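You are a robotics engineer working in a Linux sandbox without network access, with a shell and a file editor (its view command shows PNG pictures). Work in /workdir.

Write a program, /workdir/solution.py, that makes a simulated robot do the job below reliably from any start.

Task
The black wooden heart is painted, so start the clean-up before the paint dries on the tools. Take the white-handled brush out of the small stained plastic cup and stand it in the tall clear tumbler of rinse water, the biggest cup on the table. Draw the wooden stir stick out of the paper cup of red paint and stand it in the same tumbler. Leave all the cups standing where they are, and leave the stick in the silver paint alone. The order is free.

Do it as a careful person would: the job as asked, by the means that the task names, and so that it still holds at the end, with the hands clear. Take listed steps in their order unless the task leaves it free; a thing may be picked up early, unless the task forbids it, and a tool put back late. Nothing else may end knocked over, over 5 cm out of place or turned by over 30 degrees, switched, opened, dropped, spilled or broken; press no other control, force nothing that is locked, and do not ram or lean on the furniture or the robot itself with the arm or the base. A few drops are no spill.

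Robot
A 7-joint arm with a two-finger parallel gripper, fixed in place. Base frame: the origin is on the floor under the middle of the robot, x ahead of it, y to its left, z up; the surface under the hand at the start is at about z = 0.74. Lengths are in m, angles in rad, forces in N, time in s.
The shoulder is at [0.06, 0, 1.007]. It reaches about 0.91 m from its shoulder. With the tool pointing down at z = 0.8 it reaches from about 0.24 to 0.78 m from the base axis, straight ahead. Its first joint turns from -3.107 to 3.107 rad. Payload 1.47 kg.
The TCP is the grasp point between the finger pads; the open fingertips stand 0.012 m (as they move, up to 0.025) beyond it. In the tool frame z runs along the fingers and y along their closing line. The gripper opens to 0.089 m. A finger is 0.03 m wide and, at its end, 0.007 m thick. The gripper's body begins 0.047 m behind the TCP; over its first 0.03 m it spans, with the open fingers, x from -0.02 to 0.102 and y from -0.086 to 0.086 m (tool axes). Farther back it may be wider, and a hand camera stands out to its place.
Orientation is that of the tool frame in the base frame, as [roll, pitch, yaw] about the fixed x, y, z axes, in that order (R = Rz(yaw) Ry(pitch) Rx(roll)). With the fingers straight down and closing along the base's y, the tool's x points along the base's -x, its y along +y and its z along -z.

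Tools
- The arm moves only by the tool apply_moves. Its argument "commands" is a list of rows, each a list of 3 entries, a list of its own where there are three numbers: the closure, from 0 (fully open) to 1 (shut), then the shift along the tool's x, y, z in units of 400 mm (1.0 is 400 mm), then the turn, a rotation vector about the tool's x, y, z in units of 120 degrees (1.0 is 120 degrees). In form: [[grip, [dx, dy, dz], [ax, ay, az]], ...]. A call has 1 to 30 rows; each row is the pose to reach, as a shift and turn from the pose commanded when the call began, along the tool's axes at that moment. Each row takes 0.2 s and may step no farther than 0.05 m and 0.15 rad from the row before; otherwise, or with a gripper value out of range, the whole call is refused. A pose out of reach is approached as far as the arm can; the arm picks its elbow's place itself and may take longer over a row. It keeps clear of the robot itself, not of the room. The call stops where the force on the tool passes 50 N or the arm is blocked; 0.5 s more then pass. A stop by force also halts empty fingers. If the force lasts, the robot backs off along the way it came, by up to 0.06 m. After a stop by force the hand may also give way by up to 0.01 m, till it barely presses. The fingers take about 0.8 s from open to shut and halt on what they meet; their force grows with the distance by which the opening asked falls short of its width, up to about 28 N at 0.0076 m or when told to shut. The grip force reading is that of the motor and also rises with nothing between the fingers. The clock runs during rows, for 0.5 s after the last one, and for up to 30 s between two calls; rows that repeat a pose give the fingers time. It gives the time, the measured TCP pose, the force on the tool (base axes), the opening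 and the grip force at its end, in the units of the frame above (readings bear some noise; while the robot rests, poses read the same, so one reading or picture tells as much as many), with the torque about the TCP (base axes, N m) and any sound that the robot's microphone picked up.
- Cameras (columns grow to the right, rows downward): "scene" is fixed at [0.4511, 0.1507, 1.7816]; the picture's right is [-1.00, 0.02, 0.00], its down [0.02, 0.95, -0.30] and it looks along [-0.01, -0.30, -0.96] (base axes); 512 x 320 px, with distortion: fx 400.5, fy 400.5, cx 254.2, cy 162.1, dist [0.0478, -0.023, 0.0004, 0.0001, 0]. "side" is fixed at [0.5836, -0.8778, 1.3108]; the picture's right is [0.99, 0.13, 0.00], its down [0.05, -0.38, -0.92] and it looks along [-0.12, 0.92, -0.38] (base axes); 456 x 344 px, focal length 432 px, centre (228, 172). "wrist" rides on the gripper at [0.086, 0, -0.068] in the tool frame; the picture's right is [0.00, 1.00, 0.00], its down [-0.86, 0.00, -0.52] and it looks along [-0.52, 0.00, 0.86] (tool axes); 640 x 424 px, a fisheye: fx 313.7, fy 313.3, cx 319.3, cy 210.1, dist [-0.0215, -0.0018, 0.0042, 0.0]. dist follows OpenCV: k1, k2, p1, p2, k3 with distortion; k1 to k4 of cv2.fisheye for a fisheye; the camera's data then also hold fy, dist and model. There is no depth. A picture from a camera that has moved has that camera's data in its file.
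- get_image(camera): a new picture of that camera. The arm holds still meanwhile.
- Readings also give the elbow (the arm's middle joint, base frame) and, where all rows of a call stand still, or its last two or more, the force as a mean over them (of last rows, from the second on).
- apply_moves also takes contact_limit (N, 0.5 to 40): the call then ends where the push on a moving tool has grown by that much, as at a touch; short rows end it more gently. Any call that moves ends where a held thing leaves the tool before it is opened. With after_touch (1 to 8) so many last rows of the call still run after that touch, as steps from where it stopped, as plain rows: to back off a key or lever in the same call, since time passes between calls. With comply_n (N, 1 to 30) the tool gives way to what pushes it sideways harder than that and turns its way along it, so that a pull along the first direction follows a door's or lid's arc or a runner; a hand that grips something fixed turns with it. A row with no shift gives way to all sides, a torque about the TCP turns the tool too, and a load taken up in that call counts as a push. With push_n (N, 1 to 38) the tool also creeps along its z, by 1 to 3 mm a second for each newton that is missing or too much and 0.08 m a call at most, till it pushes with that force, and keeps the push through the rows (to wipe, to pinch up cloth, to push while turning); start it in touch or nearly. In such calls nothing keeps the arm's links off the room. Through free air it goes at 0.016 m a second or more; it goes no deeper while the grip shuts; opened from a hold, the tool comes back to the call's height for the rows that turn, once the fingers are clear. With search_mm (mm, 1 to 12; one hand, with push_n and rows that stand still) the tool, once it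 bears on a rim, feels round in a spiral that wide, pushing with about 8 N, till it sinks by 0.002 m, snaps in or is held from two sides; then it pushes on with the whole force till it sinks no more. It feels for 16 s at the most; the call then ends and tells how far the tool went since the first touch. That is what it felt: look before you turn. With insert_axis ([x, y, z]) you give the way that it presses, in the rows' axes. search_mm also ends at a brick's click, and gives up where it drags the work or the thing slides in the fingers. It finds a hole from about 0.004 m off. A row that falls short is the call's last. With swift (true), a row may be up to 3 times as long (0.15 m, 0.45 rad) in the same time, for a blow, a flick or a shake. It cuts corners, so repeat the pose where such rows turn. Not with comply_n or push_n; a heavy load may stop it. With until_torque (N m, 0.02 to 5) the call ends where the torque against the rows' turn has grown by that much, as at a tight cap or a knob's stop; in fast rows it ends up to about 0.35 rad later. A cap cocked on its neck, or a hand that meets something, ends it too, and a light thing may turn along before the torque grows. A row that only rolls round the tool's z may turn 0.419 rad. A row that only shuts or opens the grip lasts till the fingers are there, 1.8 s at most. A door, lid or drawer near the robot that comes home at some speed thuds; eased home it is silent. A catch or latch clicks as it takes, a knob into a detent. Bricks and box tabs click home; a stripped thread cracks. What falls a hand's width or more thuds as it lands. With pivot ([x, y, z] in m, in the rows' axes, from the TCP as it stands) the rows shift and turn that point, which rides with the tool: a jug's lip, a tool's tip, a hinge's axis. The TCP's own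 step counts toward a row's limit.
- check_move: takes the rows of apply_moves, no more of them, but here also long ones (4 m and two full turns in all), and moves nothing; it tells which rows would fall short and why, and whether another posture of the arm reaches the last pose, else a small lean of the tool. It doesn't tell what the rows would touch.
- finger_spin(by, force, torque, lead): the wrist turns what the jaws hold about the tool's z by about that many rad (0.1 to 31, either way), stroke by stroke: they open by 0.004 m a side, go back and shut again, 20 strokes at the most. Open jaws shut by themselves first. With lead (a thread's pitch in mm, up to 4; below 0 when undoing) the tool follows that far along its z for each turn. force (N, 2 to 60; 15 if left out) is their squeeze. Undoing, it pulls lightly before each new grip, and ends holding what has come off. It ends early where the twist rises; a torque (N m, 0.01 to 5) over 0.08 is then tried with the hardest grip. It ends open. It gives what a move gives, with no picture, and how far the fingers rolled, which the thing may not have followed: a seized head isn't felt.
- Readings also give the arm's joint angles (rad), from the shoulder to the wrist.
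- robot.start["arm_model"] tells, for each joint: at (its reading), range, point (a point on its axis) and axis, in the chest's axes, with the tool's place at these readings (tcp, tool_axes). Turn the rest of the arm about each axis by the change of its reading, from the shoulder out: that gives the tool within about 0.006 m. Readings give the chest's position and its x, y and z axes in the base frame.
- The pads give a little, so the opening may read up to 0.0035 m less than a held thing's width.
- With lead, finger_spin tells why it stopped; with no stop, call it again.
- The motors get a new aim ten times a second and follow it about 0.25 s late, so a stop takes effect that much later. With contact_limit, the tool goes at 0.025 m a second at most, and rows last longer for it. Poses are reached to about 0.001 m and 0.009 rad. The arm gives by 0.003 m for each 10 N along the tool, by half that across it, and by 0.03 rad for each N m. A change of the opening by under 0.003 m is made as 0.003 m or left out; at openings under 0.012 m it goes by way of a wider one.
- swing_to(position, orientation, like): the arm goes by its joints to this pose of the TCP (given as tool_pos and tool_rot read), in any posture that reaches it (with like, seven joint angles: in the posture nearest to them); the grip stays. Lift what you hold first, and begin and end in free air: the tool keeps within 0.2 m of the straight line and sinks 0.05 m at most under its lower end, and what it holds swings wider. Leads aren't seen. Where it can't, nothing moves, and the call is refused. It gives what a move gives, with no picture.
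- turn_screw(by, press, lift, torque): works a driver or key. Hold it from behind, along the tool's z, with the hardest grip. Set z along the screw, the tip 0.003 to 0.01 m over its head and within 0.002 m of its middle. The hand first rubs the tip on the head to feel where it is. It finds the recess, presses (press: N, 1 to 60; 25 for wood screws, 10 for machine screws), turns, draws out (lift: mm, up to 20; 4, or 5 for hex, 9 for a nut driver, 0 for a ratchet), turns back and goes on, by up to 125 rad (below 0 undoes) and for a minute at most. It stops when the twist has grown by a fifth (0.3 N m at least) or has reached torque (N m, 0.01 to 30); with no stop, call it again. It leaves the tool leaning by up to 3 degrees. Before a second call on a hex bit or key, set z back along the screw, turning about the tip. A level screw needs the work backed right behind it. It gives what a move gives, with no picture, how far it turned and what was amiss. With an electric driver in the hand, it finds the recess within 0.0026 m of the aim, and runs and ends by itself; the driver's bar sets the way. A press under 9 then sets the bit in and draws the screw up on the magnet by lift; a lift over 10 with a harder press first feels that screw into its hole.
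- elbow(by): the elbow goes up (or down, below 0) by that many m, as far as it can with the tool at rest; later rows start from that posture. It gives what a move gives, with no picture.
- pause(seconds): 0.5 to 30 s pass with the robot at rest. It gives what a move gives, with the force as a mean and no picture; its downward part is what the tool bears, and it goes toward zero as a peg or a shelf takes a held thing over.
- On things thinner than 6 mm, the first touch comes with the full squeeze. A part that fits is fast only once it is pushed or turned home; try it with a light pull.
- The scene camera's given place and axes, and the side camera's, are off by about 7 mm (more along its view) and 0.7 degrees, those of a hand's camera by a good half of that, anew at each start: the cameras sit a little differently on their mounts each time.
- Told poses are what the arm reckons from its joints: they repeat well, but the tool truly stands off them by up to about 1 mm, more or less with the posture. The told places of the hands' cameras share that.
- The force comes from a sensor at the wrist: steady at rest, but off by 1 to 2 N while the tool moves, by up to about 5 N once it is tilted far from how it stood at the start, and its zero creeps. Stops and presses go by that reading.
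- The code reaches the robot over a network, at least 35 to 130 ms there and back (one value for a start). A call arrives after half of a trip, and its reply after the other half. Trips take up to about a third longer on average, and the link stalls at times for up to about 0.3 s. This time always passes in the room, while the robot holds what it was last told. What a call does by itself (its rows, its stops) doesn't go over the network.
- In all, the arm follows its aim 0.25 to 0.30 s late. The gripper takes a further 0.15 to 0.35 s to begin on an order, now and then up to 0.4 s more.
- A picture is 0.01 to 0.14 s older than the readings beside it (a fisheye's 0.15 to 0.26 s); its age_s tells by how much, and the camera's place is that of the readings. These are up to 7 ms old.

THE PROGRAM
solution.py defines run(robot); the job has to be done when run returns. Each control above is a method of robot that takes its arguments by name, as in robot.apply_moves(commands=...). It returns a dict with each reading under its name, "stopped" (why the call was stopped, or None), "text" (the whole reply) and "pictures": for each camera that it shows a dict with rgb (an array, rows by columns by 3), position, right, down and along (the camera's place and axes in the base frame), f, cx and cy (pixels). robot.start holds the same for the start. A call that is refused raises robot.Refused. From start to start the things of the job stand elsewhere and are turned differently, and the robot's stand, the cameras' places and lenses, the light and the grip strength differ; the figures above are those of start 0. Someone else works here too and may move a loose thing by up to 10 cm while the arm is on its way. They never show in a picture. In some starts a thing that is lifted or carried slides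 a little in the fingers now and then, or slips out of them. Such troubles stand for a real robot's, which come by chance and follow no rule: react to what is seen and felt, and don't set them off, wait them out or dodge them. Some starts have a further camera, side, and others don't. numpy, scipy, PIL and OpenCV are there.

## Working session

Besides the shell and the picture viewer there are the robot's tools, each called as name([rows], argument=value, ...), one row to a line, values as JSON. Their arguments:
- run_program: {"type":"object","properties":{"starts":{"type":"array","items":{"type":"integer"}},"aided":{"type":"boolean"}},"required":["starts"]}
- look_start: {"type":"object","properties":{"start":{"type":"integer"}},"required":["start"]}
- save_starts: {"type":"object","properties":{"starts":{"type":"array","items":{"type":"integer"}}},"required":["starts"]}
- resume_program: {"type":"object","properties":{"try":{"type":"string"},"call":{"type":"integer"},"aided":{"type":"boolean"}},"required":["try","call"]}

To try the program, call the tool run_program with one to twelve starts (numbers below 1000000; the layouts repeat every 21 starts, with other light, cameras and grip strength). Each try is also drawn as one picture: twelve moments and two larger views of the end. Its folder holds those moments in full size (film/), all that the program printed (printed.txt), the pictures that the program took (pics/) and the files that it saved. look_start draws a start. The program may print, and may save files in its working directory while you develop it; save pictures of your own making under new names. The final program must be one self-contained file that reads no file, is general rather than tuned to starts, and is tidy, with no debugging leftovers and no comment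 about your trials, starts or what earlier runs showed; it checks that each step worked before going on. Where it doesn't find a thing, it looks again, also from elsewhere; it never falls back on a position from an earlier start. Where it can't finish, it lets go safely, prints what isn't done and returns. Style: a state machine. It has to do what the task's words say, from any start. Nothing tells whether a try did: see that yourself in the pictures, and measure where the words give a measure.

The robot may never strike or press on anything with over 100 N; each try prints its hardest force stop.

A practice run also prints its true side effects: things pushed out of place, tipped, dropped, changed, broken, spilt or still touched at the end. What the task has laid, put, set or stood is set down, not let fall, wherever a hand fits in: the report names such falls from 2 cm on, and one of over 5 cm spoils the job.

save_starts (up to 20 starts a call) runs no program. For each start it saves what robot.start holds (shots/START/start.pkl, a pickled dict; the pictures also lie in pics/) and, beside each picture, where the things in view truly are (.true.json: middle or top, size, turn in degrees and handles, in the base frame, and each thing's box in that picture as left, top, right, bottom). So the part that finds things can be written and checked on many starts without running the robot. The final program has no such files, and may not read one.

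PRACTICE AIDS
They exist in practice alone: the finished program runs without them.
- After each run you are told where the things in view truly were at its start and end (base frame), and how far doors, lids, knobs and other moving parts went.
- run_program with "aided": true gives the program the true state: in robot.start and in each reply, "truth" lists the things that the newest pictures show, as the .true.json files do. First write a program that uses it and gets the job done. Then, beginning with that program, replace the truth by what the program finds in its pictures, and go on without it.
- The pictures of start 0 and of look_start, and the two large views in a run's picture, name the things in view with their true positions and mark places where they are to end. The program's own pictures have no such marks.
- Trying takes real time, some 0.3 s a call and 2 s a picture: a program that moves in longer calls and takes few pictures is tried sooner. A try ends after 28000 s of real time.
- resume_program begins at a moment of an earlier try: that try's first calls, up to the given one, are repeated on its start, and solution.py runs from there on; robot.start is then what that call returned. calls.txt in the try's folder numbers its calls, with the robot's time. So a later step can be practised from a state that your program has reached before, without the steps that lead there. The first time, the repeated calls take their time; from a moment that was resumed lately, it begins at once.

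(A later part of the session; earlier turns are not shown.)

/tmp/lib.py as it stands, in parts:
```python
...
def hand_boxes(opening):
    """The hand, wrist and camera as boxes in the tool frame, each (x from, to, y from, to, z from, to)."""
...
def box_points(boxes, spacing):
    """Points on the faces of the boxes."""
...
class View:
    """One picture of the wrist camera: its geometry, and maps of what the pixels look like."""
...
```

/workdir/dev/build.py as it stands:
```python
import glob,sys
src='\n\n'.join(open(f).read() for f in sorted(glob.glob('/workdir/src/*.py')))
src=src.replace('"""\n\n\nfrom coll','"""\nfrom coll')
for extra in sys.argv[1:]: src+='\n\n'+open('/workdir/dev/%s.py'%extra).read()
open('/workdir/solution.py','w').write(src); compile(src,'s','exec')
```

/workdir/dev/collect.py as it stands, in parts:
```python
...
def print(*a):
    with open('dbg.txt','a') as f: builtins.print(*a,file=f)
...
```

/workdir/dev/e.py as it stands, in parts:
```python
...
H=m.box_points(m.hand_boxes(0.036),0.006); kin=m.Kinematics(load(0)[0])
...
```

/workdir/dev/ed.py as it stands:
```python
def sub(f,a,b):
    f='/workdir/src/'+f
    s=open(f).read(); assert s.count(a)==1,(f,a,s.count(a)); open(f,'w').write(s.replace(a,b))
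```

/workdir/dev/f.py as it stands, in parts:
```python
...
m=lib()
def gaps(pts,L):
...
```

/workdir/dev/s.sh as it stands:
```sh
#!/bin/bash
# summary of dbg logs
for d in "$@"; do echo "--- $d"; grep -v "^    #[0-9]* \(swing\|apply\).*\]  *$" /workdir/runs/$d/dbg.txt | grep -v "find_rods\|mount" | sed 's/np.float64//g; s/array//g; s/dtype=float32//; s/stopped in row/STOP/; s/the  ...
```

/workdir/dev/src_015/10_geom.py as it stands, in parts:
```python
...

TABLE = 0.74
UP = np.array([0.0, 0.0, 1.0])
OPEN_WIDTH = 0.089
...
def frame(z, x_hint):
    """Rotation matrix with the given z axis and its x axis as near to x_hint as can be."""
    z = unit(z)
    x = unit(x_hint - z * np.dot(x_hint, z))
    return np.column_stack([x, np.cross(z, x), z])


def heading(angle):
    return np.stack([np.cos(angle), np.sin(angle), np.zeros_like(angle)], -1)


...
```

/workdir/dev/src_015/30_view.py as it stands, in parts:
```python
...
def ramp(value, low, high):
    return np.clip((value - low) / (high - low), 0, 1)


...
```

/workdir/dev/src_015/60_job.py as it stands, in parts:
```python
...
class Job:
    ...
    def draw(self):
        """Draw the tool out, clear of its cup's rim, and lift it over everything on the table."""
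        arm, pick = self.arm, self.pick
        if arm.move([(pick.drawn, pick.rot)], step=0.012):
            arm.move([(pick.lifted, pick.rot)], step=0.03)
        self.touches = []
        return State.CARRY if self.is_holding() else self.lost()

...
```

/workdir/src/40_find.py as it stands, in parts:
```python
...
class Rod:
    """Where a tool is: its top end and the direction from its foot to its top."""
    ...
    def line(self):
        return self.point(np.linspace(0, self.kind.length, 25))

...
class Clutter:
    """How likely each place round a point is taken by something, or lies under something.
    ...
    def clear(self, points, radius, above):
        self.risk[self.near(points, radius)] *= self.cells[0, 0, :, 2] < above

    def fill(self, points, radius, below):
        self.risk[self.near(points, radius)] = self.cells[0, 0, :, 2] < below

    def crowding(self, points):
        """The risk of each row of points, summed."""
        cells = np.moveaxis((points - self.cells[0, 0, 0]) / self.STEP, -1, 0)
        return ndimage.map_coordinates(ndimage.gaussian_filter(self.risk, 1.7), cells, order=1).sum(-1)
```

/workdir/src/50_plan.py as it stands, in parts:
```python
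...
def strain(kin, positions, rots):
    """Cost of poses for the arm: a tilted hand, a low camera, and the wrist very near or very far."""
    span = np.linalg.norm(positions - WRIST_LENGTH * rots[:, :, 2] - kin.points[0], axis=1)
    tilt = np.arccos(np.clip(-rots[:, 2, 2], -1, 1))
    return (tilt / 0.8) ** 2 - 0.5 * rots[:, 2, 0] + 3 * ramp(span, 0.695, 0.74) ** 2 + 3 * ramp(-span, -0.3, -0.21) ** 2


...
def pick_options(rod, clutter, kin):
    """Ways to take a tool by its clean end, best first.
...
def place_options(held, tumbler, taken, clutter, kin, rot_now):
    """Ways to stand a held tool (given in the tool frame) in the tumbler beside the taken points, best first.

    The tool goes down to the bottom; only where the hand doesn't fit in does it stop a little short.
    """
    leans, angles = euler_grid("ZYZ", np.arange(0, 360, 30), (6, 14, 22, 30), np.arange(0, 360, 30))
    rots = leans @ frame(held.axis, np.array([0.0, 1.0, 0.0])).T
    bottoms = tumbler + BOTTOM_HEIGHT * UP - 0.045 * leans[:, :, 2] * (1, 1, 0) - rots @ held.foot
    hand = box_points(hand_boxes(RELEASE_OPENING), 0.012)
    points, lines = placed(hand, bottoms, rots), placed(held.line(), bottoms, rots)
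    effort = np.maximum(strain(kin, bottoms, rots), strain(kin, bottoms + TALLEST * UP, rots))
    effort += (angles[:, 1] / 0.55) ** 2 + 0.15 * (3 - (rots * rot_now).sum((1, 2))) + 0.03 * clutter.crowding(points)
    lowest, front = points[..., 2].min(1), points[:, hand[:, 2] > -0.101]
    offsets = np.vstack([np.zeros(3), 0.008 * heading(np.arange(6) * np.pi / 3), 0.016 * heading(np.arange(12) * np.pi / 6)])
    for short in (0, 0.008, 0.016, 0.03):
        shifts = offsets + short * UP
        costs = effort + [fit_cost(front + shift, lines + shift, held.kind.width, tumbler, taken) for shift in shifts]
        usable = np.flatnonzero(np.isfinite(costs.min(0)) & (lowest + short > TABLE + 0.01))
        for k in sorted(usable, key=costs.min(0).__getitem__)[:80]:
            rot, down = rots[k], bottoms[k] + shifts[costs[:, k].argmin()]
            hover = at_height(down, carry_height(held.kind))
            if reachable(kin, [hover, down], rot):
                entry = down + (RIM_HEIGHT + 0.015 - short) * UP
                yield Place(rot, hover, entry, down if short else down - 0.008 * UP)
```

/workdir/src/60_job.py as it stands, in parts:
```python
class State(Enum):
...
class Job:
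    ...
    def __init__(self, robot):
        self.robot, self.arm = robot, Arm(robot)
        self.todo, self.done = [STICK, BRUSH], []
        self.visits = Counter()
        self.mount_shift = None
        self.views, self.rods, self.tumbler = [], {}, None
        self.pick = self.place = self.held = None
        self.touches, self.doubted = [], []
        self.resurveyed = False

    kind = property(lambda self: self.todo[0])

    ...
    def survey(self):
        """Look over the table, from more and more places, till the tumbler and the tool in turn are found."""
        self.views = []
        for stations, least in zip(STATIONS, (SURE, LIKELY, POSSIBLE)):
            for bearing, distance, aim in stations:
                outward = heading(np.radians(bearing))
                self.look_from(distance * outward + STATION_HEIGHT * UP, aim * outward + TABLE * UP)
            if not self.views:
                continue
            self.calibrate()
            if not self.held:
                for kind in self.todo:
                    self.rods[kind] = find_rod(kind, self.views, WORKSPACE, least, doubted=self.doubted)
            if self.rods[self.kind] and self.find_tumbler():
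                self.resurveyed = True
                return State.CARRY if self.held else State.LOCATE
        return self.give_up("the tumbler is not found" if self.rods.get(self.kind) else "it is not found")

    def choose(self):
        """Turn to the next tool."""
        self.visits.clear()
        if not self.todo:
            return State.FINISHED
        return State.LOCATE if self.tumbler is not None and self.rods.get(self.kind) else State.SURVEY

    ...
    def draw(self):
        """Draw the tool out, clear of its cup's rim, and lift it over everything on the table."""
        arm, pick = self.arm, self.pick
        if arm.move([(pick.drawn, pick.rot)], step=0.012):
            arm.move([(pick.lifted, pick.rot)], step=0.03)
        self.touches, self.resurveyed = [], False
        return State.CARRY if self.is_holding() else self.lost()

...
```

```bash
cd /workdir; for s in 78 70; do echo "-- $s"; W=160 dev/s.sh 021_start$s | grep -v "REFUSED" | sed -n '/HOOK/,/choose brush/p' | grep -v "find_rod.*brush\|find_standing.*None\|^== \(grasp\|approach\|confirm\)" | awk '!(/inhand/ && p ~ /inhand/){print} {p=$0}' | head -60; done; cat dev/e.py | head -50
```

```text
-- 78
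HOOK slip stir stick 0.3 False
{'name': 'red stir stick', 'centre': [0.527, -0.209, 0.741], 'size': [0.01, 0.002, 0.114], 'yaw': 0.0, 'tilt': 90, 'foot_top_z': [0.74, 0.742]}
 follow_tumbler 0.3s ('0.75', ([-1., 1.]), 'err', ([-1., 1.]))
== survey stir stick 54.9
 find_rod 7.8s ('stir stick', '0.61 mid [ 0.526 -0.208 0.738] ax [-0.01 -1. -0.02] err [-0.001 0.0014 -0.0027]')
 find_tumblers 2.5s ([0.59, 0.23, 0.22], ([ 0.424, -0.132, 0.74 ]), ([-0., 0.]))
== locate stir stick 63.5
 find_rod 1.5s ('stir stick', '0.65 mid [ 0.526 -0.207 0.739] ax [-0.01 -1. -0.02] err [-0.0015 0.0022 -0.0017]')
 find_shift 0.0s (([0.001, 0.001, 0. ], ), (0.689131400419012))
 pick z [ 0.0027 0.4372 -0.8993] x [-0.0056 -0.8993 -0.4372] slant 65.0
 #55 apply 88.1 [0.5267, -0.2405, 0.7684] [-0.6, 0.6, -0.0, 1.7, 0.4, 1.1, 0.7] 0.0356 [0.3, -0.3, 0.6] STOP 5: touch
== draw stir stick 89.9
== carry stir stick 94.3
 #60 apply 99.2 [0.4543, -0.1149, 1.0523] [-0.4, -0.1, 0.2, 2.0, -0.3, 1.5, 1.9] 0.0 [0.4, -0.4, 0.2] STOP 9: the held thing left the tool; the commanded pose i
 follow_tumbler 0.3s ('0.73', ([-1., 1.]), 'err', ([-1., 1.]))
== survey stir stick 108.6
 find_rod 3.8s ('stir stick', None)
 find_rod 6.3s ('stir stick', '0.62 mid [ 0.681 -0.082 0.736] ax [-0.93 -0.36 -0. ] err [ 0.0004 0.0012 -0.0048]')
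 find_tumblers 2.0s ([0.53, 0.28, 0.24], ([ 0.424, -0.132, 0.74 ]), ([-0., 0.]))
== locate stir stick 129.4
 find_rod 1.7s ('stir stick', '0.54 mid [ 0.68 -0.082 0.742] ax [-0.93 -0.36 -0.01] err [-0.0006 0.0005 0.0005]')
 find_shift 0.0s (([-0.002, -0.002, 0. ], ), (0.7246351987123488))
 pick z [ 0.471 0.1823 -0.8631] x [-0.8049 -0.3115 -0.505 ] slant 60.0
== locate stir stick 163.6
 find_rod 1.7s ('stir stick', '0.45 mid [ 0.684 -0.081 0.741] ax [-0.93 -0.34 0.11] err [ 0.0034 0.0015 -0.0001]')
 find_shift 0.0s (([-0.001, -0.001, 0. ], ), (0.6999255965153376))
 pick z [ 0.6459 0.2386 -0.7252] x [0.6803 0.2513 0.6885] slant 40.0
== locate stir stick 186.1
 find_rod 1.6s ('stir stick', None)
== survey stir stick 193.6
 find_rod 4.3s ('stir stick', None)
 find_rod 7.5s ('stir stick', '0.40 mid [ 0.686 -0.131 0.778] ax [-0.25 -0.85 0.45] err [ 0.0062 -0.0512 0.0367]')
 find_tumblers 2.4s ([0.56, 0.27, 0.25], ([ 0.424, -0.132, 0.74 ]), ([-0., 0.]))
== locate stir stick 219.7
 find_rod 1.6s ('stir stick', None)
== survey stir stick 241.5
 find_rod 4.5s ('stir stick', None)
 find_rod 8.0s ('stir stick', '0.46 mid [ 0.679 -0.08 0.745] ax [-0.93 -0.32 -0.15] err [-0.0006 0.0005 0.004 ]')
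 find_tumblers 2.5s ([0.54, 0.24, 0.23], ([ 0.424, -0.132, 0.74 ]), ([-0., 0.]))
== locate stir stick 267.9
 find_rod 2.0s ('stir stick', '0.45 mid [ 0.67 -0.123 0.833] ax [0.28 0.08 0.96] err [-0.0098 -0.043 0.0922]')
== locate stir stick 290.9
 find_rod 1.6s ('stir stick', None)
== choose brush 296.7
-- 70
HOOK slip stir stick 0.6 True
{'name': 'red stir stick', 'centre': [0.418, -0.169, 0.741], 'size': [0.01, 0.002, 0.114], 'yaw': -7.0, 'tilt': 90, 'foot_top_z': [0.74, 0.742]}
 follow_tumbler 0.3s ('0.74', ([2., 0.]), 'err', ([0., 1.]))
== survey stir stick 59.2
 find_rod 3.9s ('stir stick', '0.52 mid [ 0.417 -0.166 0.737] ax [-0.12 -0.99 0.01] err [-0.0009 0.0031 -0.0041]')
 find_tumblers 2.3s ([0.51, 0.26, 0.22], ([ 0.372, -0.068, 0.74 ]), ([-0.002, 0.001]))
== locate stir stick 69.4
 find_rod 1.2s ('stir stick', '0.63 mid [ 0.417 -0.167 0.738] ax [-0.13 -0.99 0. ] err [-0.0011 0.0022 -0.003 ]')
 find_shift 0.0s (([0., 0., 0.], ), (0.649872581164042))
 pick z [ 0.1083 0.8116 -0.5741] x [0.076 0.5691 0.8188] slant 35.0
 #55 apply 97.9 [0.4124, -0.2001, 0.7661] [-0.9, 0.6, 0.0, 1.9, 0.7, 1.4, -2.7] 0.0365 [0.7, 0.5, 0.4] STOP 6: touch
== draw stir stick 99.5
== carry stir stick 103.8
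 inhand middle true [-0.0021 -0.0001 0.0412] est [-0.004 -0. 0.0441]
 follow_tumbler 0.1s ('0.69', ([-1., -2.]), 'err', ([-3., -1.]))
 place z [-0.1936 -0.1131 -0.9745] x [ 0.8444 0.4866 -0.2243] axis [-0.3244 -0.1873 0.9272] foot [0.0146 0.0084 0.012 ]
== lower stir stick 108.4
 inhand middle true [-0.002 0. 0.0418] est [-0.004 -0. 0.0441]
 follow_tumbler 0.1s ('0.74', ([2., 0.]), 'err', ([-1., -1.]))
 inhand middle true [-0.0022 0.0007 0.0409] est [-0.004 -0. 0.0441]
 follow_tumbler 0.1s ('0.49', ([3., 2.]), 'err', ([2., 1.]))
== release stir stick 118.2
 follow_tumbler 0.3s ('0.75', ([-3., -1.]), 'err', ([-1., -0.]))
 find_standing 1.3s ('stir stick', '0.75 mid [ 0.373 -0.07 0.789] ax [-0.55 -0.3 0.78] err [ 0.0005 0.0016 -0.0013]')
== choose brush 131.9
from f import *
import sys, itertools
from collections import Counter
H=m.box_points(m.hand_boxes(0.036),0.006); kin=m.Kinematics(load(0)[0])
def one(run):
    L=log(run); out=[]; V=[]; prev=None
    for i,l in enumerate(L):
        if l['tag'] in('survey','first') and prev!=l['tag']: V=[]
        prev=l['tag']
        if l['tag'] in('survey','first','locate','confirm'): V.append(m.View(l,*l['tool'],l['grip'],L[-1]['shift'] if L[-1]['shift'] is not None else np.zeros(3)))
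        if l['tag']=='approach' and L[i-1]['tag']=='locate':
            k=m.BRUSH if l['kind']=='brush' else m.STICK; rod=m.Rod(k,*l['rod'])
            R=m.Clutter(V,rod.top); R.clear(rod.line(), 0.012 + 0.025 * rod.axis[2], min(rod.top[2] - 0.04, 0.74 + 0.065)); R.fill([l['tumbler']],0.053,0.86)
            P=list(itertools.islice(m.pick_options(rod,R,kin),2)); G=[]
            for p in P:
                hand=H@p.rot.T
                g=gaps(np.vstack([hand+x for x in (p.ready,p.grasp,p.drawn,(p.drawn+p.lifted)/2)]),L[:i+1]); G.append(sorted(g.items(),key=lambda x:x[1][0])[0])
            p=P[0]
            out.append((k.name[:5],int(G[0][1][0]*1000),G[0][0][:7],round(p.grasp[0],2),str(p.rot[:,2].round(1)),str(p.rot[:,0].round(1)),round(np.degrees(np.arccos(-p.rot[:,2]@rod.axis))),'2nd',int(G[1][1][0]*1000),run))
    return out
if __name__=='__main__':
    from multiprocessing import Pool
    R=[d for d in sorted(os.listdir('/workdir/runs')) if d>=(sys.argv[1] if sys.argv[1:] else '007') and os.path.exists(f'/workdir/runs/{d}/log.pkl')]
    with Pool(2) as p: O=sum(p.map(one,R,1),[])
    for k in ('brush','stir '):
        A=sorted(o for o in O if o[0]==k)
        for o in A[:8]: print(*o)
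        print(k,'gaps',[o[1] for o in A],'second',[o[8] for o in A],'slants',Counter(o[6] for o in A))
```

```bash
cd /workdir/dev; cat > t9.py <<'E'
from e import *
def one(run):
    L=log(run); out=[]; V=[]; prev=None
    for i,l in enumerate(L):
        if l['tag'] in('survey','first') and prev!=l['tag']: V=[]
        prev=l['tag']
        if l['tag'] in('survey','first','locate','confirm'): V.append(m.View(l,*l['tool'],l['grip'],L[-1]['shift'] if L[-1]['shift'] is not None else np.zeros(3)))
        if l['tag']=='approach' and L[i-1]['tag']=='locate':
            k=m.BRUSH if l['kind']=='brush' else m.STICK; rod=m.Rod(k,*l['rod'])
            R=m.Clutter(V,rod.top); R.clear(rod.line(), 0.012 + 0.025 * rod.axis[2], min(rod.top[2] - 0.04, 0.74 + 0.065)); R.fill([l['tumbler']],0.053,0.86)
            for p in itertools.islice(m.pick_options(rod,R,kin),1):
                hand=m.box_points(m.hand_boxes(0.036),0.012)@p.rot.T
                c=R.crowding(np.array([hand+p.grasp,hand+p.ready])).sum()
                g=sorted(gaps(np.vstack([H@p.rot.T+x for x in (p.ready,p.grasp)]),L[:i+1]).items(),key=lambda x:x[1][0])[0]
                out.append((rod.lies,k.name[:5],round(float(c),1),int(g[1][0]*1000),g[0],round(np.degrees(np.arccos(-p.rot[:,2]@rod.axis))),run))
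    return out
from multiprocessing import Pool
R=[d for d in sorted(os.listdir('/workdir/runs')) if d[:3] in('014','015','016','021') and os.path.exists(f'/workdir/runs/{d}/log.pkl')]
with Pool(2) as p: O=sum(p.map(one,R,1),[])
for k in('brush','stir '): print(k,sorted((o[2],o[3]) for o in O if not o[0] and o[1]==k))
for o in sorted(O):
    if o[0]: print(*o)
E
python3 t9.py
```

```text
brush [(5.6, 28), (9.5, 26), (9.7, 24), (10.1, 29), (12.7, 28), (13.4, 22), (13.7, 27), (14.4, 28), (14.6, 27), (14.6, 27), (15.5, 27), (16.2, 21), (16.8, 29), (17.0, 30), (17.4, 27), (19.1, 25), (20.2, 27), (21.1, 11), (21.4, 27), (21.7, 10), (21.7, 12), (22.4, 11), (24.2, 11), (25.3, 27), (25.5, 9), (25.7, 11), (29.2, 10), (30.8, 9)]
stir  [(0.5, 11), (0.6, 9), (0.6, 10), (0.6, 13), (0.7, 9), (0.7, 9), (0.7, 10), (0.8, 11), (0.8, 13), (0.9, 9), (0.9, 9), (1.0, 8), (1.0, 11), (1.0, 11), (1.1, 11), (1.1, 14), (1.2, 9), (1.2, 11), (1.2, 12), (1.3, 8), (1.3, 12), (1.5, 11), (1.5, 11), (1.5, 11), (1.5, 12), (1.6, 11), (1.7, 12), (1.8, 11)]
True brush 1.6 16 pearl paint bottle 60 016_start72
True brush 6.8 9 pearl paint bottle 60 016_start72
True brush 312.6 0 texture paste tube 85 015_start79
True stir  1.2 66 pearl paint bottle 35 021_start70
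True stir  5.0 7 pearl paint bottle 50 016_start78
True stir  5.3 18 pearl paint bottle 40 021_start76
True stir  5.4 2 pearl paint bottle 60 015_start78
True stir  5.4 3 pearl paint bottle 65 015_start78
True stir  5.9 11 pearl paint bottle 65 021_start68
True stir  7.5 5 pearl paint bottle 60 015_start78
True stir  7.9 0 pearl paint bottle 65 016_start78
True stir  9.5 1 pearl paint bottle 50 015_start78
True stir  10.3 0 pearl paint bottle 60 015_start78
True stir  12.6 0 pearl paint bottle 65 021_start78
True stir  14.8 7 pearl paint bottle 35 016_start78
True stir  16.1 13 pearl paint bottle 70 015_start76
True stir  20.7 4 pearl paint bottle 70 015_start76
True stir  26.2 146 pearl paint bottle 70 015_start72
True stir  39.4 21 pearl paint bottle 35 016_start78
True stir  49.2 35 pearl paint bottle 25 016_start78
True stir  52.1 0 red paint cup 40 021_start78
True stir  78.0 0 red paint cup 60 021_start78
True stir  135.9 117 red paint cup 70 015_start76
True stir  151.0 135 red paint cup 70 015_start76
True stir  162.6 136 red paint cup 70 015_start76
True stir  242.1 154 pearl paint bottle 70 021_start76
True stir  629.5 212 pearl paint bottle 70 021_start72
```

```bash
cd /workdir/dev; python3 - <<'E'
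from ed import sub
f='60_job.py'
sub(f,'''                self.resurveyed = True
''','''                self.resurveyed = self.visits[State.GRASP] > 0
''')
sub(f,'''        self.touches, self.resurveyed = [], False
''','''        self.touches = []
''')
sub(f,'''        self.visits.clear()
''','''        self.visits.clear()
        self.resurveyed = False
''')
sub(f,'''        self.resurveyed = False

    kind =''','''        self.resurveyed = False  # whether the tumbler has been found anew since the tool in turn was first grasped

    kind =''')
f='10_geom.py'
sub(f,'''from collections import Counter
''','''"""Stand the red paint's stir stick and the white-handled brush in the tumbler of rinse water.

The wrist camera looks over the table from several places. The tumbler is found by the circles of its rim and its
water, each tool as a line in space on which the pictures agree. A state machine (Job) then takes the tools in
turn: it measures one from close by, draws it out by its clean end, lowers it into the tumbler by touch, lets go
and looks whether it stands there. A step that fails leads back to looking. Lengths are in m, in the base frame.
"""
from collections import Counter
''')
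E
cd ..; python3 dev/build.py; awk 'length>120{print FILENAME": "FNR": "length}' src/*.py; python3 -m pyflakes solution.py 2>&1 | head; wc -l solution.py
```

```text
src/50_plan.py: 55: 121
src/50_plan.py: 149: 125
python3.13: No module named pyflakes
1060 solution.py
```

```bash
cd /workdir/dev; python3 - <<'E'
from ed import sub
f='50_plan.py'
sub(f,'''    return (tilt / 0.8) ** 2 - 0.5 * rots[:, 2, 0] + 3 * ramp(span, 0.695, 0.74) ** 2 + 3 * ramp(-span, -0.3, -0.21) ** 2
''','''    stretched, folded = ramp(span, 0.695, 0.74), ramp(-span, -0.3, -0.21)
    return (tilt / 0.8) ** 2 - 0.5 * rots[:, 2, 0] + 3 * stretched ** 2 + 3 * folded ** 2
''')
sub(f,'''    offsets = np.vstack([np.zeros(3), 0.008 * heading(np.arange(6) * np.pi / 3), 0.016 * heading(np.arange(12) * np.pi / 6)])
''','''    ring = heading(np.arange(12) * np.pi / 6)
    offsets = np.vstack([np.zeros(3), 0.008 * ring[::2], 0.016 * ring])
''')
for f,t in (('20_arm.py','Moving the arm'),('30_view.py','The hand and its pictures'),('40_find.py','Finding the tools, the tumbler and what is in the way'),('50_plan.py','Planning looks, picks and placings'),('60_job.py','The job')):
    p='/workdir/src/'+f; s=open(p).read(); open(p,'w').write('# ----- '+t+' -----\n\n'+s)
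sub('10_geom.py','''TABLE = 0.74
''','''
# ----- Geometry -----

TABLE = 0.74
''')
E
cd ..; python3 dev/build.py; python3 - <<'E'
import ast,re,collections
s=open('/workdir/solution.py').read(); t=ast.parse(s)
words=collections.Counter(re.findall(r'[A-Za-z_]\w*',s))
names=set()
for n in ast.walk(t):
    if isinstance(n,(ast.FunctionDef,ast.ClassDef)): names.add(n.name)
    elif isinstance(n,ast.Name) and isinstance(n.ctx,ast.Store): names.add(n.id)
    elif isinstance(n,ast.Attribute) and isinstance(n.ctx,ast.Store): names.add(n.attr)
    elif isinstance(n,ast.alias): names.add(n.asname or n.name)
print([n for n in names if words[n]<2], max(map(len,s.splitlines())))
E
sed -n '/^# ----- The job/,$p' solution.py
```

```text
['confirm', 'release', 'locate', 'approach', 'put_back', 'carry', 'choose'] 119
# ----- The job -----

class State(Enum):
    SURVEY = auto()
    CHOOSE = auto()
    LOCATE = auto()
    APPROACH = auto()
    GRASP = auto()
    DRAW = auto()
    CARRY = auto()
    LOWER = auto()
    RELEASE = auto()
    CONFIRM = auto()
    PUT_BACK = auto()
    FINISHED = auto()


# Camera stations over the table: bearing from the robot (degrees), distance of the camera and of its aim.
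STATIONS = [[(0, 0.42, 0.42), (10, 0.73, 0.77), (-15, 0.74, 0.77), (-40, 0.54, 0.57)],
            [(-35, 0.74, 0.80), (-65, 0.62, 0.66), (-45, 0.40, 0.36)],
            [(35, 0.40, 0.36), (60, 0.60, 0.63), (32, 0.72, 0.78)]]
STATION_HEIGHT, CLOSE_HEIGHT = TABLE + 0.47, TABLE + 0.38
LIMITS = {State.SURVEY: 5, State.LOCATE: 8, State.GRASP: 5, State.CARRY: 14}


class Job:
    """The state machine: each state is a method that returns the next state."""

    def __init__(self, robot):
        self.robot, self.arm = robot, Arm(robot)
        self.todo, self.done = [STICK, BRUSH], []
        self.visits = Counter()
        self.mount_shift = None
        self.views, self.rods, self.tumbler = [], {}, None
        self.pick = self.place = self.held = None
        self.touches, self.doubted = [], []
        self.resurveyed = False  # whether the tumbler has been found anew since the tool in turn was first grasped

    kind = property(lambda self: self.todo[0])

    def run(self):
        state = State.SURVEY
        while state is not State.FINISHED:
            self.visits[state] += 1
            if self.visits[state] > LIMITS.get(state, 40):
                state = self.give_up("too many attempts")
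            else:
                state = getattr(self, state.name.lower())()
        self.rise()
        for kind in (STICK, BRUSH):
            print(f"The {kind.name} stands in the tumbler." if kind in self.done
                  else f"NOT DONE: the {kind.name} is not seen standing in the tumbler.")

    # States

    def survey(self):
        """Look over the table, from more and more places, till the tumbler and the tool in turn are found."""
        self.views = []
        for stations, least in zip(STATIONS, (SURE, LIKELY, POSSIBLE)):
            for bearing, distance, aim in stations:
                outward = heading(np.radians(bearing))
                self.look_from(distance * outward + STATION_HEIGHT * UP, aim * outward + TABLE * UP)
            if not self.views:
                continue
            self.calibrate()
            if not self.held:
                for kind in self.todo:
                    self.rods[kind] = find_rod(kind, self.views, WORKSPACE, least, doubted=self.doubted)
            if self.rods[self.kind] and self.find_tumbler():
                self.resurveyed = self.visits[State.GRASP] > 0
                return State.CARRY if self.held else State.LOCATE
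        return self.give_up("the tumbler is not found" if self.rods.get(self.kind) else "it is not found")

    def choose(self):
        """Turn to the next tool."""
        self.visits.clear()
        self.resurveyed = False
        if not self.todo:
            return State.FINISHED
        return State.LOCATE if self.tumbler is not None and self.rods.get(self.kind) else State.SURVEY

    def locate(self):
        """Measure the tool from close by, from both sides of the plane that it leans in."""
        guess = self.rods[self.kind]
        if guess.stands_in(self.tumbler):
            return State.CONFIRM
        views = self.inspect(guess.middle, guess.axis, (110, -110))
        rod = find_rod(self.kind, views, around(guess.middle, 0.16), LIKELY, guess) if views else None
        if rod is None:
            self.doubted.append(guess)
            return State.SURVEY
        self.rods[self.kind] = rod
        return State.LOCATE if np.linalg.norm(rod.top - guess.top) > 0.02 else State.APPROACH

    def approach(self):
        """Bring the open fingers before the tool's end and see that it is still there."""
        arm, rod = self.arm, self.rods[self.kind]
        clutter = Clutter(self.views, rod.top)
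        clutter.clear(rod.line(), 0.012 + 0.025 * rod.axis[2], min(rod.top[2] - 0.04, TABLE + 0.065))
        clutter.fill([self.tumbler], RIM_RADIUS + 0.01, TABLE + RIM_HEIGHT + 0.01)
        for pick in islice(pick_options(rod, clutter, arm.kin), 5):
            way = [(pos, pick.rot) for pos in (pick.ready, pick.grasp, pick.drawn, pick.lifted)]
            if self.travel(pick.hover, pick.rot) and arm.can_move(way):
                break
        else:
            return self.give_up("it is out of reach")
        arm.set_opening(GRASP_OPENING)
        if not arm.move(way[:1]):
            return State.LOCATE
        shift, score = find_shift(rod, self.look())
        if score < LIKELY or np.linalg.norm(shift) > 0.01:
            return State.LOCATE
        across = pick.rot[:, 1] * (shift @ pick.rot[:, 1])
        self.pick, self.rods[self.kind] = pick.shifted(across), rod.transformed(across)
        return State.GRASP

    def grasp(self):
        """Slip the fingers round the tool's end, shut them and feel that it is between them."""
        arm, pick = self.arm, self.pick
        if arm.move([(pick.ready, pick.rot)], step=0.025) and arm.move([(pick.grasp, pick.rot)], step=0.012):
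            if self.rods[self.kind].lies:
                arm.move([(pick.grasp - 0.01 * UP, pick.rot)], step=0.001, contact_limit=2.5)
            arm.set_opening(0)
            if self.is_holding():
                self.held = self.rods[self.kind].transformed(-arm.rot.T @ arm.pos, arm.rot.T)
                return State.DRAW
            arm.set_opening(GRASP_OPENING)
        arm.move([(pick.ready, pick.rot)], step=0.02)
        return State.LOCATE

    def draw(self):
        """Draw the tool out, clear of its cup's rim, and lift it over everything on the table."""
        arm, pick = self.arm, self.pick
        if arm.move([(pick.drawn, pick.rot)], step=0.012):
            arm.move([(pick.lifted, pick.rot)], step=0.03)
        self.touches = []
        return State.CARRY if self.is_holding() else self.lost()

    def carry(self):
        """Bring the tool over the tumbler and see that the tumbler is still there."""
        arm = self.arm
        self.rise()
        clutter = Clutter(self.views, self.tumbler)
        clutter.clear([self.tumbler], RIM_RADIUS + 0.03, TABLE)
        taken = [p for kind in self.done for p in self.rods[kind].line()[::2]] + self.touches
        for place in islice(place_options(self.held, self.tumbler, taken, clutter, arm.kin, arm.rot), 8):
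            glance = glance_pose(place.hover, place.rot, self.tumbler + RIM_HEIGHT / 2 * UP)
            way = [glance, (place.hover, place.rot), (place.down, place.rot)]
            arrived = arm.can_move(way) and arm.move(way[:1])
            if not arrived and self.is_holding():
                arrived = self.travel(*way[0]) and arm.can_move(way[1:])
            if not self.is_holding():
                return self.lost()
            if arrived:
                break
        else:
            return self.give_up("the tumbler is out of reach") if self.resurveyed else State.SURVEY
        self.place = place
        return self.check_tumbler() or State.LOWER

    def lower(self):
        """Lower the tool into the tumbler by touch, till it stands on the bottom."""
        arm, rot = self.arm, self.place.rot
        if not arm.move([(self.place.hover, rot), (self.place.entry, rot)], step=0.03):
            return State.CARRY if self.is_holding() else self.lost()
        detour = self.check_tumbler()
        if detour:
            return detour
        entry, down = self.place.entry, self.place.down
        if arm.move([(entry, rot), (down + 0.028 * UP, rot)], step=0.005, contact_limit=2.5):
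            arm.move([(down, rot)], step=0.002, contact_limit=2.5)
        if not self.is_holding():
            return self.lost()
        foot, short = self.held.transformed(arm.pos, arm.rot).foot, arm.pos[2] - down[2]
        again = any(abs(foot[2] - touch[2]) < 0.003 for touch in self.touches)
        self.touches.append(foot)
        if short > (0.05 if again else 0.024):
            return State.CARRY
        return self.check_tumbler() or State.RELEASE

    def release(self):
        """Open just wide enough to free the tool, and leave straight upward."""
        arm = self.arm
        arm.set_opening(RELEASE_OPENING)
        self.rods[self.kind], self.held = self.held.transformed(arm.pos, arm.rot), None
        arm.move([(arm.pos + 0.06 * UP, arm.rot)], step=0.012)
        return State.CONFIRM

    def confirm(self):
        """See from three sides that the tool stands in the tumbler."""
        views = self.inspect(self.tumbler + RIM_HEIGHT / 2 * UP, self.rods[self.kind].axis, (60, 180, -60))
        seen = views and self.accept_tumbler(*follow_tumbler(views, self.tumbler))
        rod = find_standing(self.kind, views, self.tumbler) if seen else None
        if rod is None:
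            return State.SURVEY
        self.rods[self.kind] = rod
        self.done.append(self.todo.pop(0))
        return State.CHOOSE

    def put_back(self):
        """Return the held tool to where it came from, or else set it down right here, and let go."""
        arm, pick = self.arm, self.pick
        if self.travel(pick.lifted, pick.rot) and arm.move([(pick.drawn, pick.rot)], step=0.02):
            arm.move([(pick.grasp, pick.rot)], step=0.003, contact_limit=2.5)
        else:
            arm.move([(at_height(arm.pos, TABLE), arm.rot)], step=0.003, contact_limit=2.5)
        arm.set_opening(GRASP_OPENING)
        arm.move([(arm.pos - 0.05 * arm.rot[:, 2], arm.rot)], step=0.02)
        self.held = None
        return State.CHOOSE

    # Transitions shared by several states

    def lost(self):
        """The tool has left the fingers: it has to be found anew, in the tumbler or elsewhere."""
        print(f"The {self.kind.name} slipped out of the fingers; looking for it.")
        self.held = None
        return State.CONFIRM

    def check_tumbler(self):
        """Look at the tumbler; None if it is still there, or is merely hidden after a new survey has found it."""
        foot, score = follow_tumbler([self.look()], self.tumbler)
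        shift = foot - self.tumbler
        slight = np.linalg.norm(shift) < 0.012
        if not self.accept_tumbler(foot, score, least=0.3 if slight else 0.52):
            return None if self.resurveyed else State.SURVEY
        self.place = self.place.shifted(shift)
        return None if slight else State.CARRY

    def give_up(self, reason):
        print(f"Leaving the {self.todo.pop(0).name}: {reason}.")
        return State.PUT_BACK if self.held else State.CHOOSE

    # Moving and looking

    def is_holding(self):
        return self.arm.width > 0.0007

    def rise(self):
        arm = self.arm
        height = carry_height(self.held.kind) if self.held else TRAVEL_HEIGHT
        if arm.pos[2] < height - 0.005:
            arm.move([(at_height(arm.pos, height), arm.rot)], step=0.03)

    def travel(self, pos, rot):
        """Go to a pose high over the table."""
        self.rise()
        return self.arm.travel(pos, rot)

    def look(self):
        picture = self.robot.get_image(camera="wrist")["pictures"]["wrist"]
        shift = np.zeros(3) if self.mount_shift is None else self.mount_shift
        return View(picture, self.arm.pos, self.arm.rot, self.arm.width, shift)

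    def look_from(self, eye, target):
        """Add a picture from the eye's place, or from as near to it as the arm gets."""
        self.rise()
        if not self.held and self.arm.width < OPEN_WIDTH - 0.005:
            self.arm.set_opening(OPEN_WIDTH)
        if any(self.arm.travel(*pose) for pose in look_options(eye, target, self.arm.kin)):
            self.views.append(self.look())

    def inspect(self, target, lean, bearings):
        """Close pictures of a target from bearings (degrees) counted from a direction; none if fewer than two."""
        count = len(self.views)
        above = at_height(target, STATION_HEIGHT if self.held else CLOSE_HEIGHT)
        eyes = above + 0.1 * heading(np.arctan2(lean[1], lean[0]) + np.radians(bearings))
        for eye in sorted(eyes, key=lambda eye: np.linalg.norm(eye - self.arm.pos)):
            self.look_from(eye, target)
        return self.views[count:] if len(self.views) > count + 1 else []

    def calibrate(self):
        """Correct the camera's place by where the open fingertips show in the pictures."""
        if self.mount_shift is None and not self.held:
            self.mount_shift = find_mount_shift(self.views)
            if self.mount_shift is not None:
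                self.views = [View(v.picture, v.pos, v.rot, v.opening, self.mount_shift) for v in self.views]

    def find_tumbler(self):
        """Find the tumbler in the pictures so far, with a closer look where they leave doubt."""
        found = find_tumblers(self.views, WORKSPACE)
        if self.tumbler is not None:
            found = sorted(found + [(self.tumbler, 0.3)], key=lambda place: -place[1])
        for foot, score in found:
            views = self.inspect(foot + RIM_HEIGHT / 2 * UP, foot, (50, -50)) if 0.22 < score < 0.45 else []
            if views:
                foot, score = follow_tumbler(views, foot)
            if self.accept_tumbler(foot, score):
                return True
        return False

    def accept_tumbler(self, foot, score, least=0.42):
        """Note a place of the tumbler, and of what stands in it, if its score suffices."""
        if score < least:
            return False
        for kind in self.done:
            self.rods[kind] = self.rods[kind].transformed(foot - self.tumbler)
        self.tumbler = foot
        return True


def run(robot):
    Job(robot).run()
```

```bash
cd /workdir; python3 dev/build.py; cp solution.py dev/solution_v1.py; md5sum solution.py
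```

```text
71a7a793a08caddb30aa8bea02d9494f  solution.py
```

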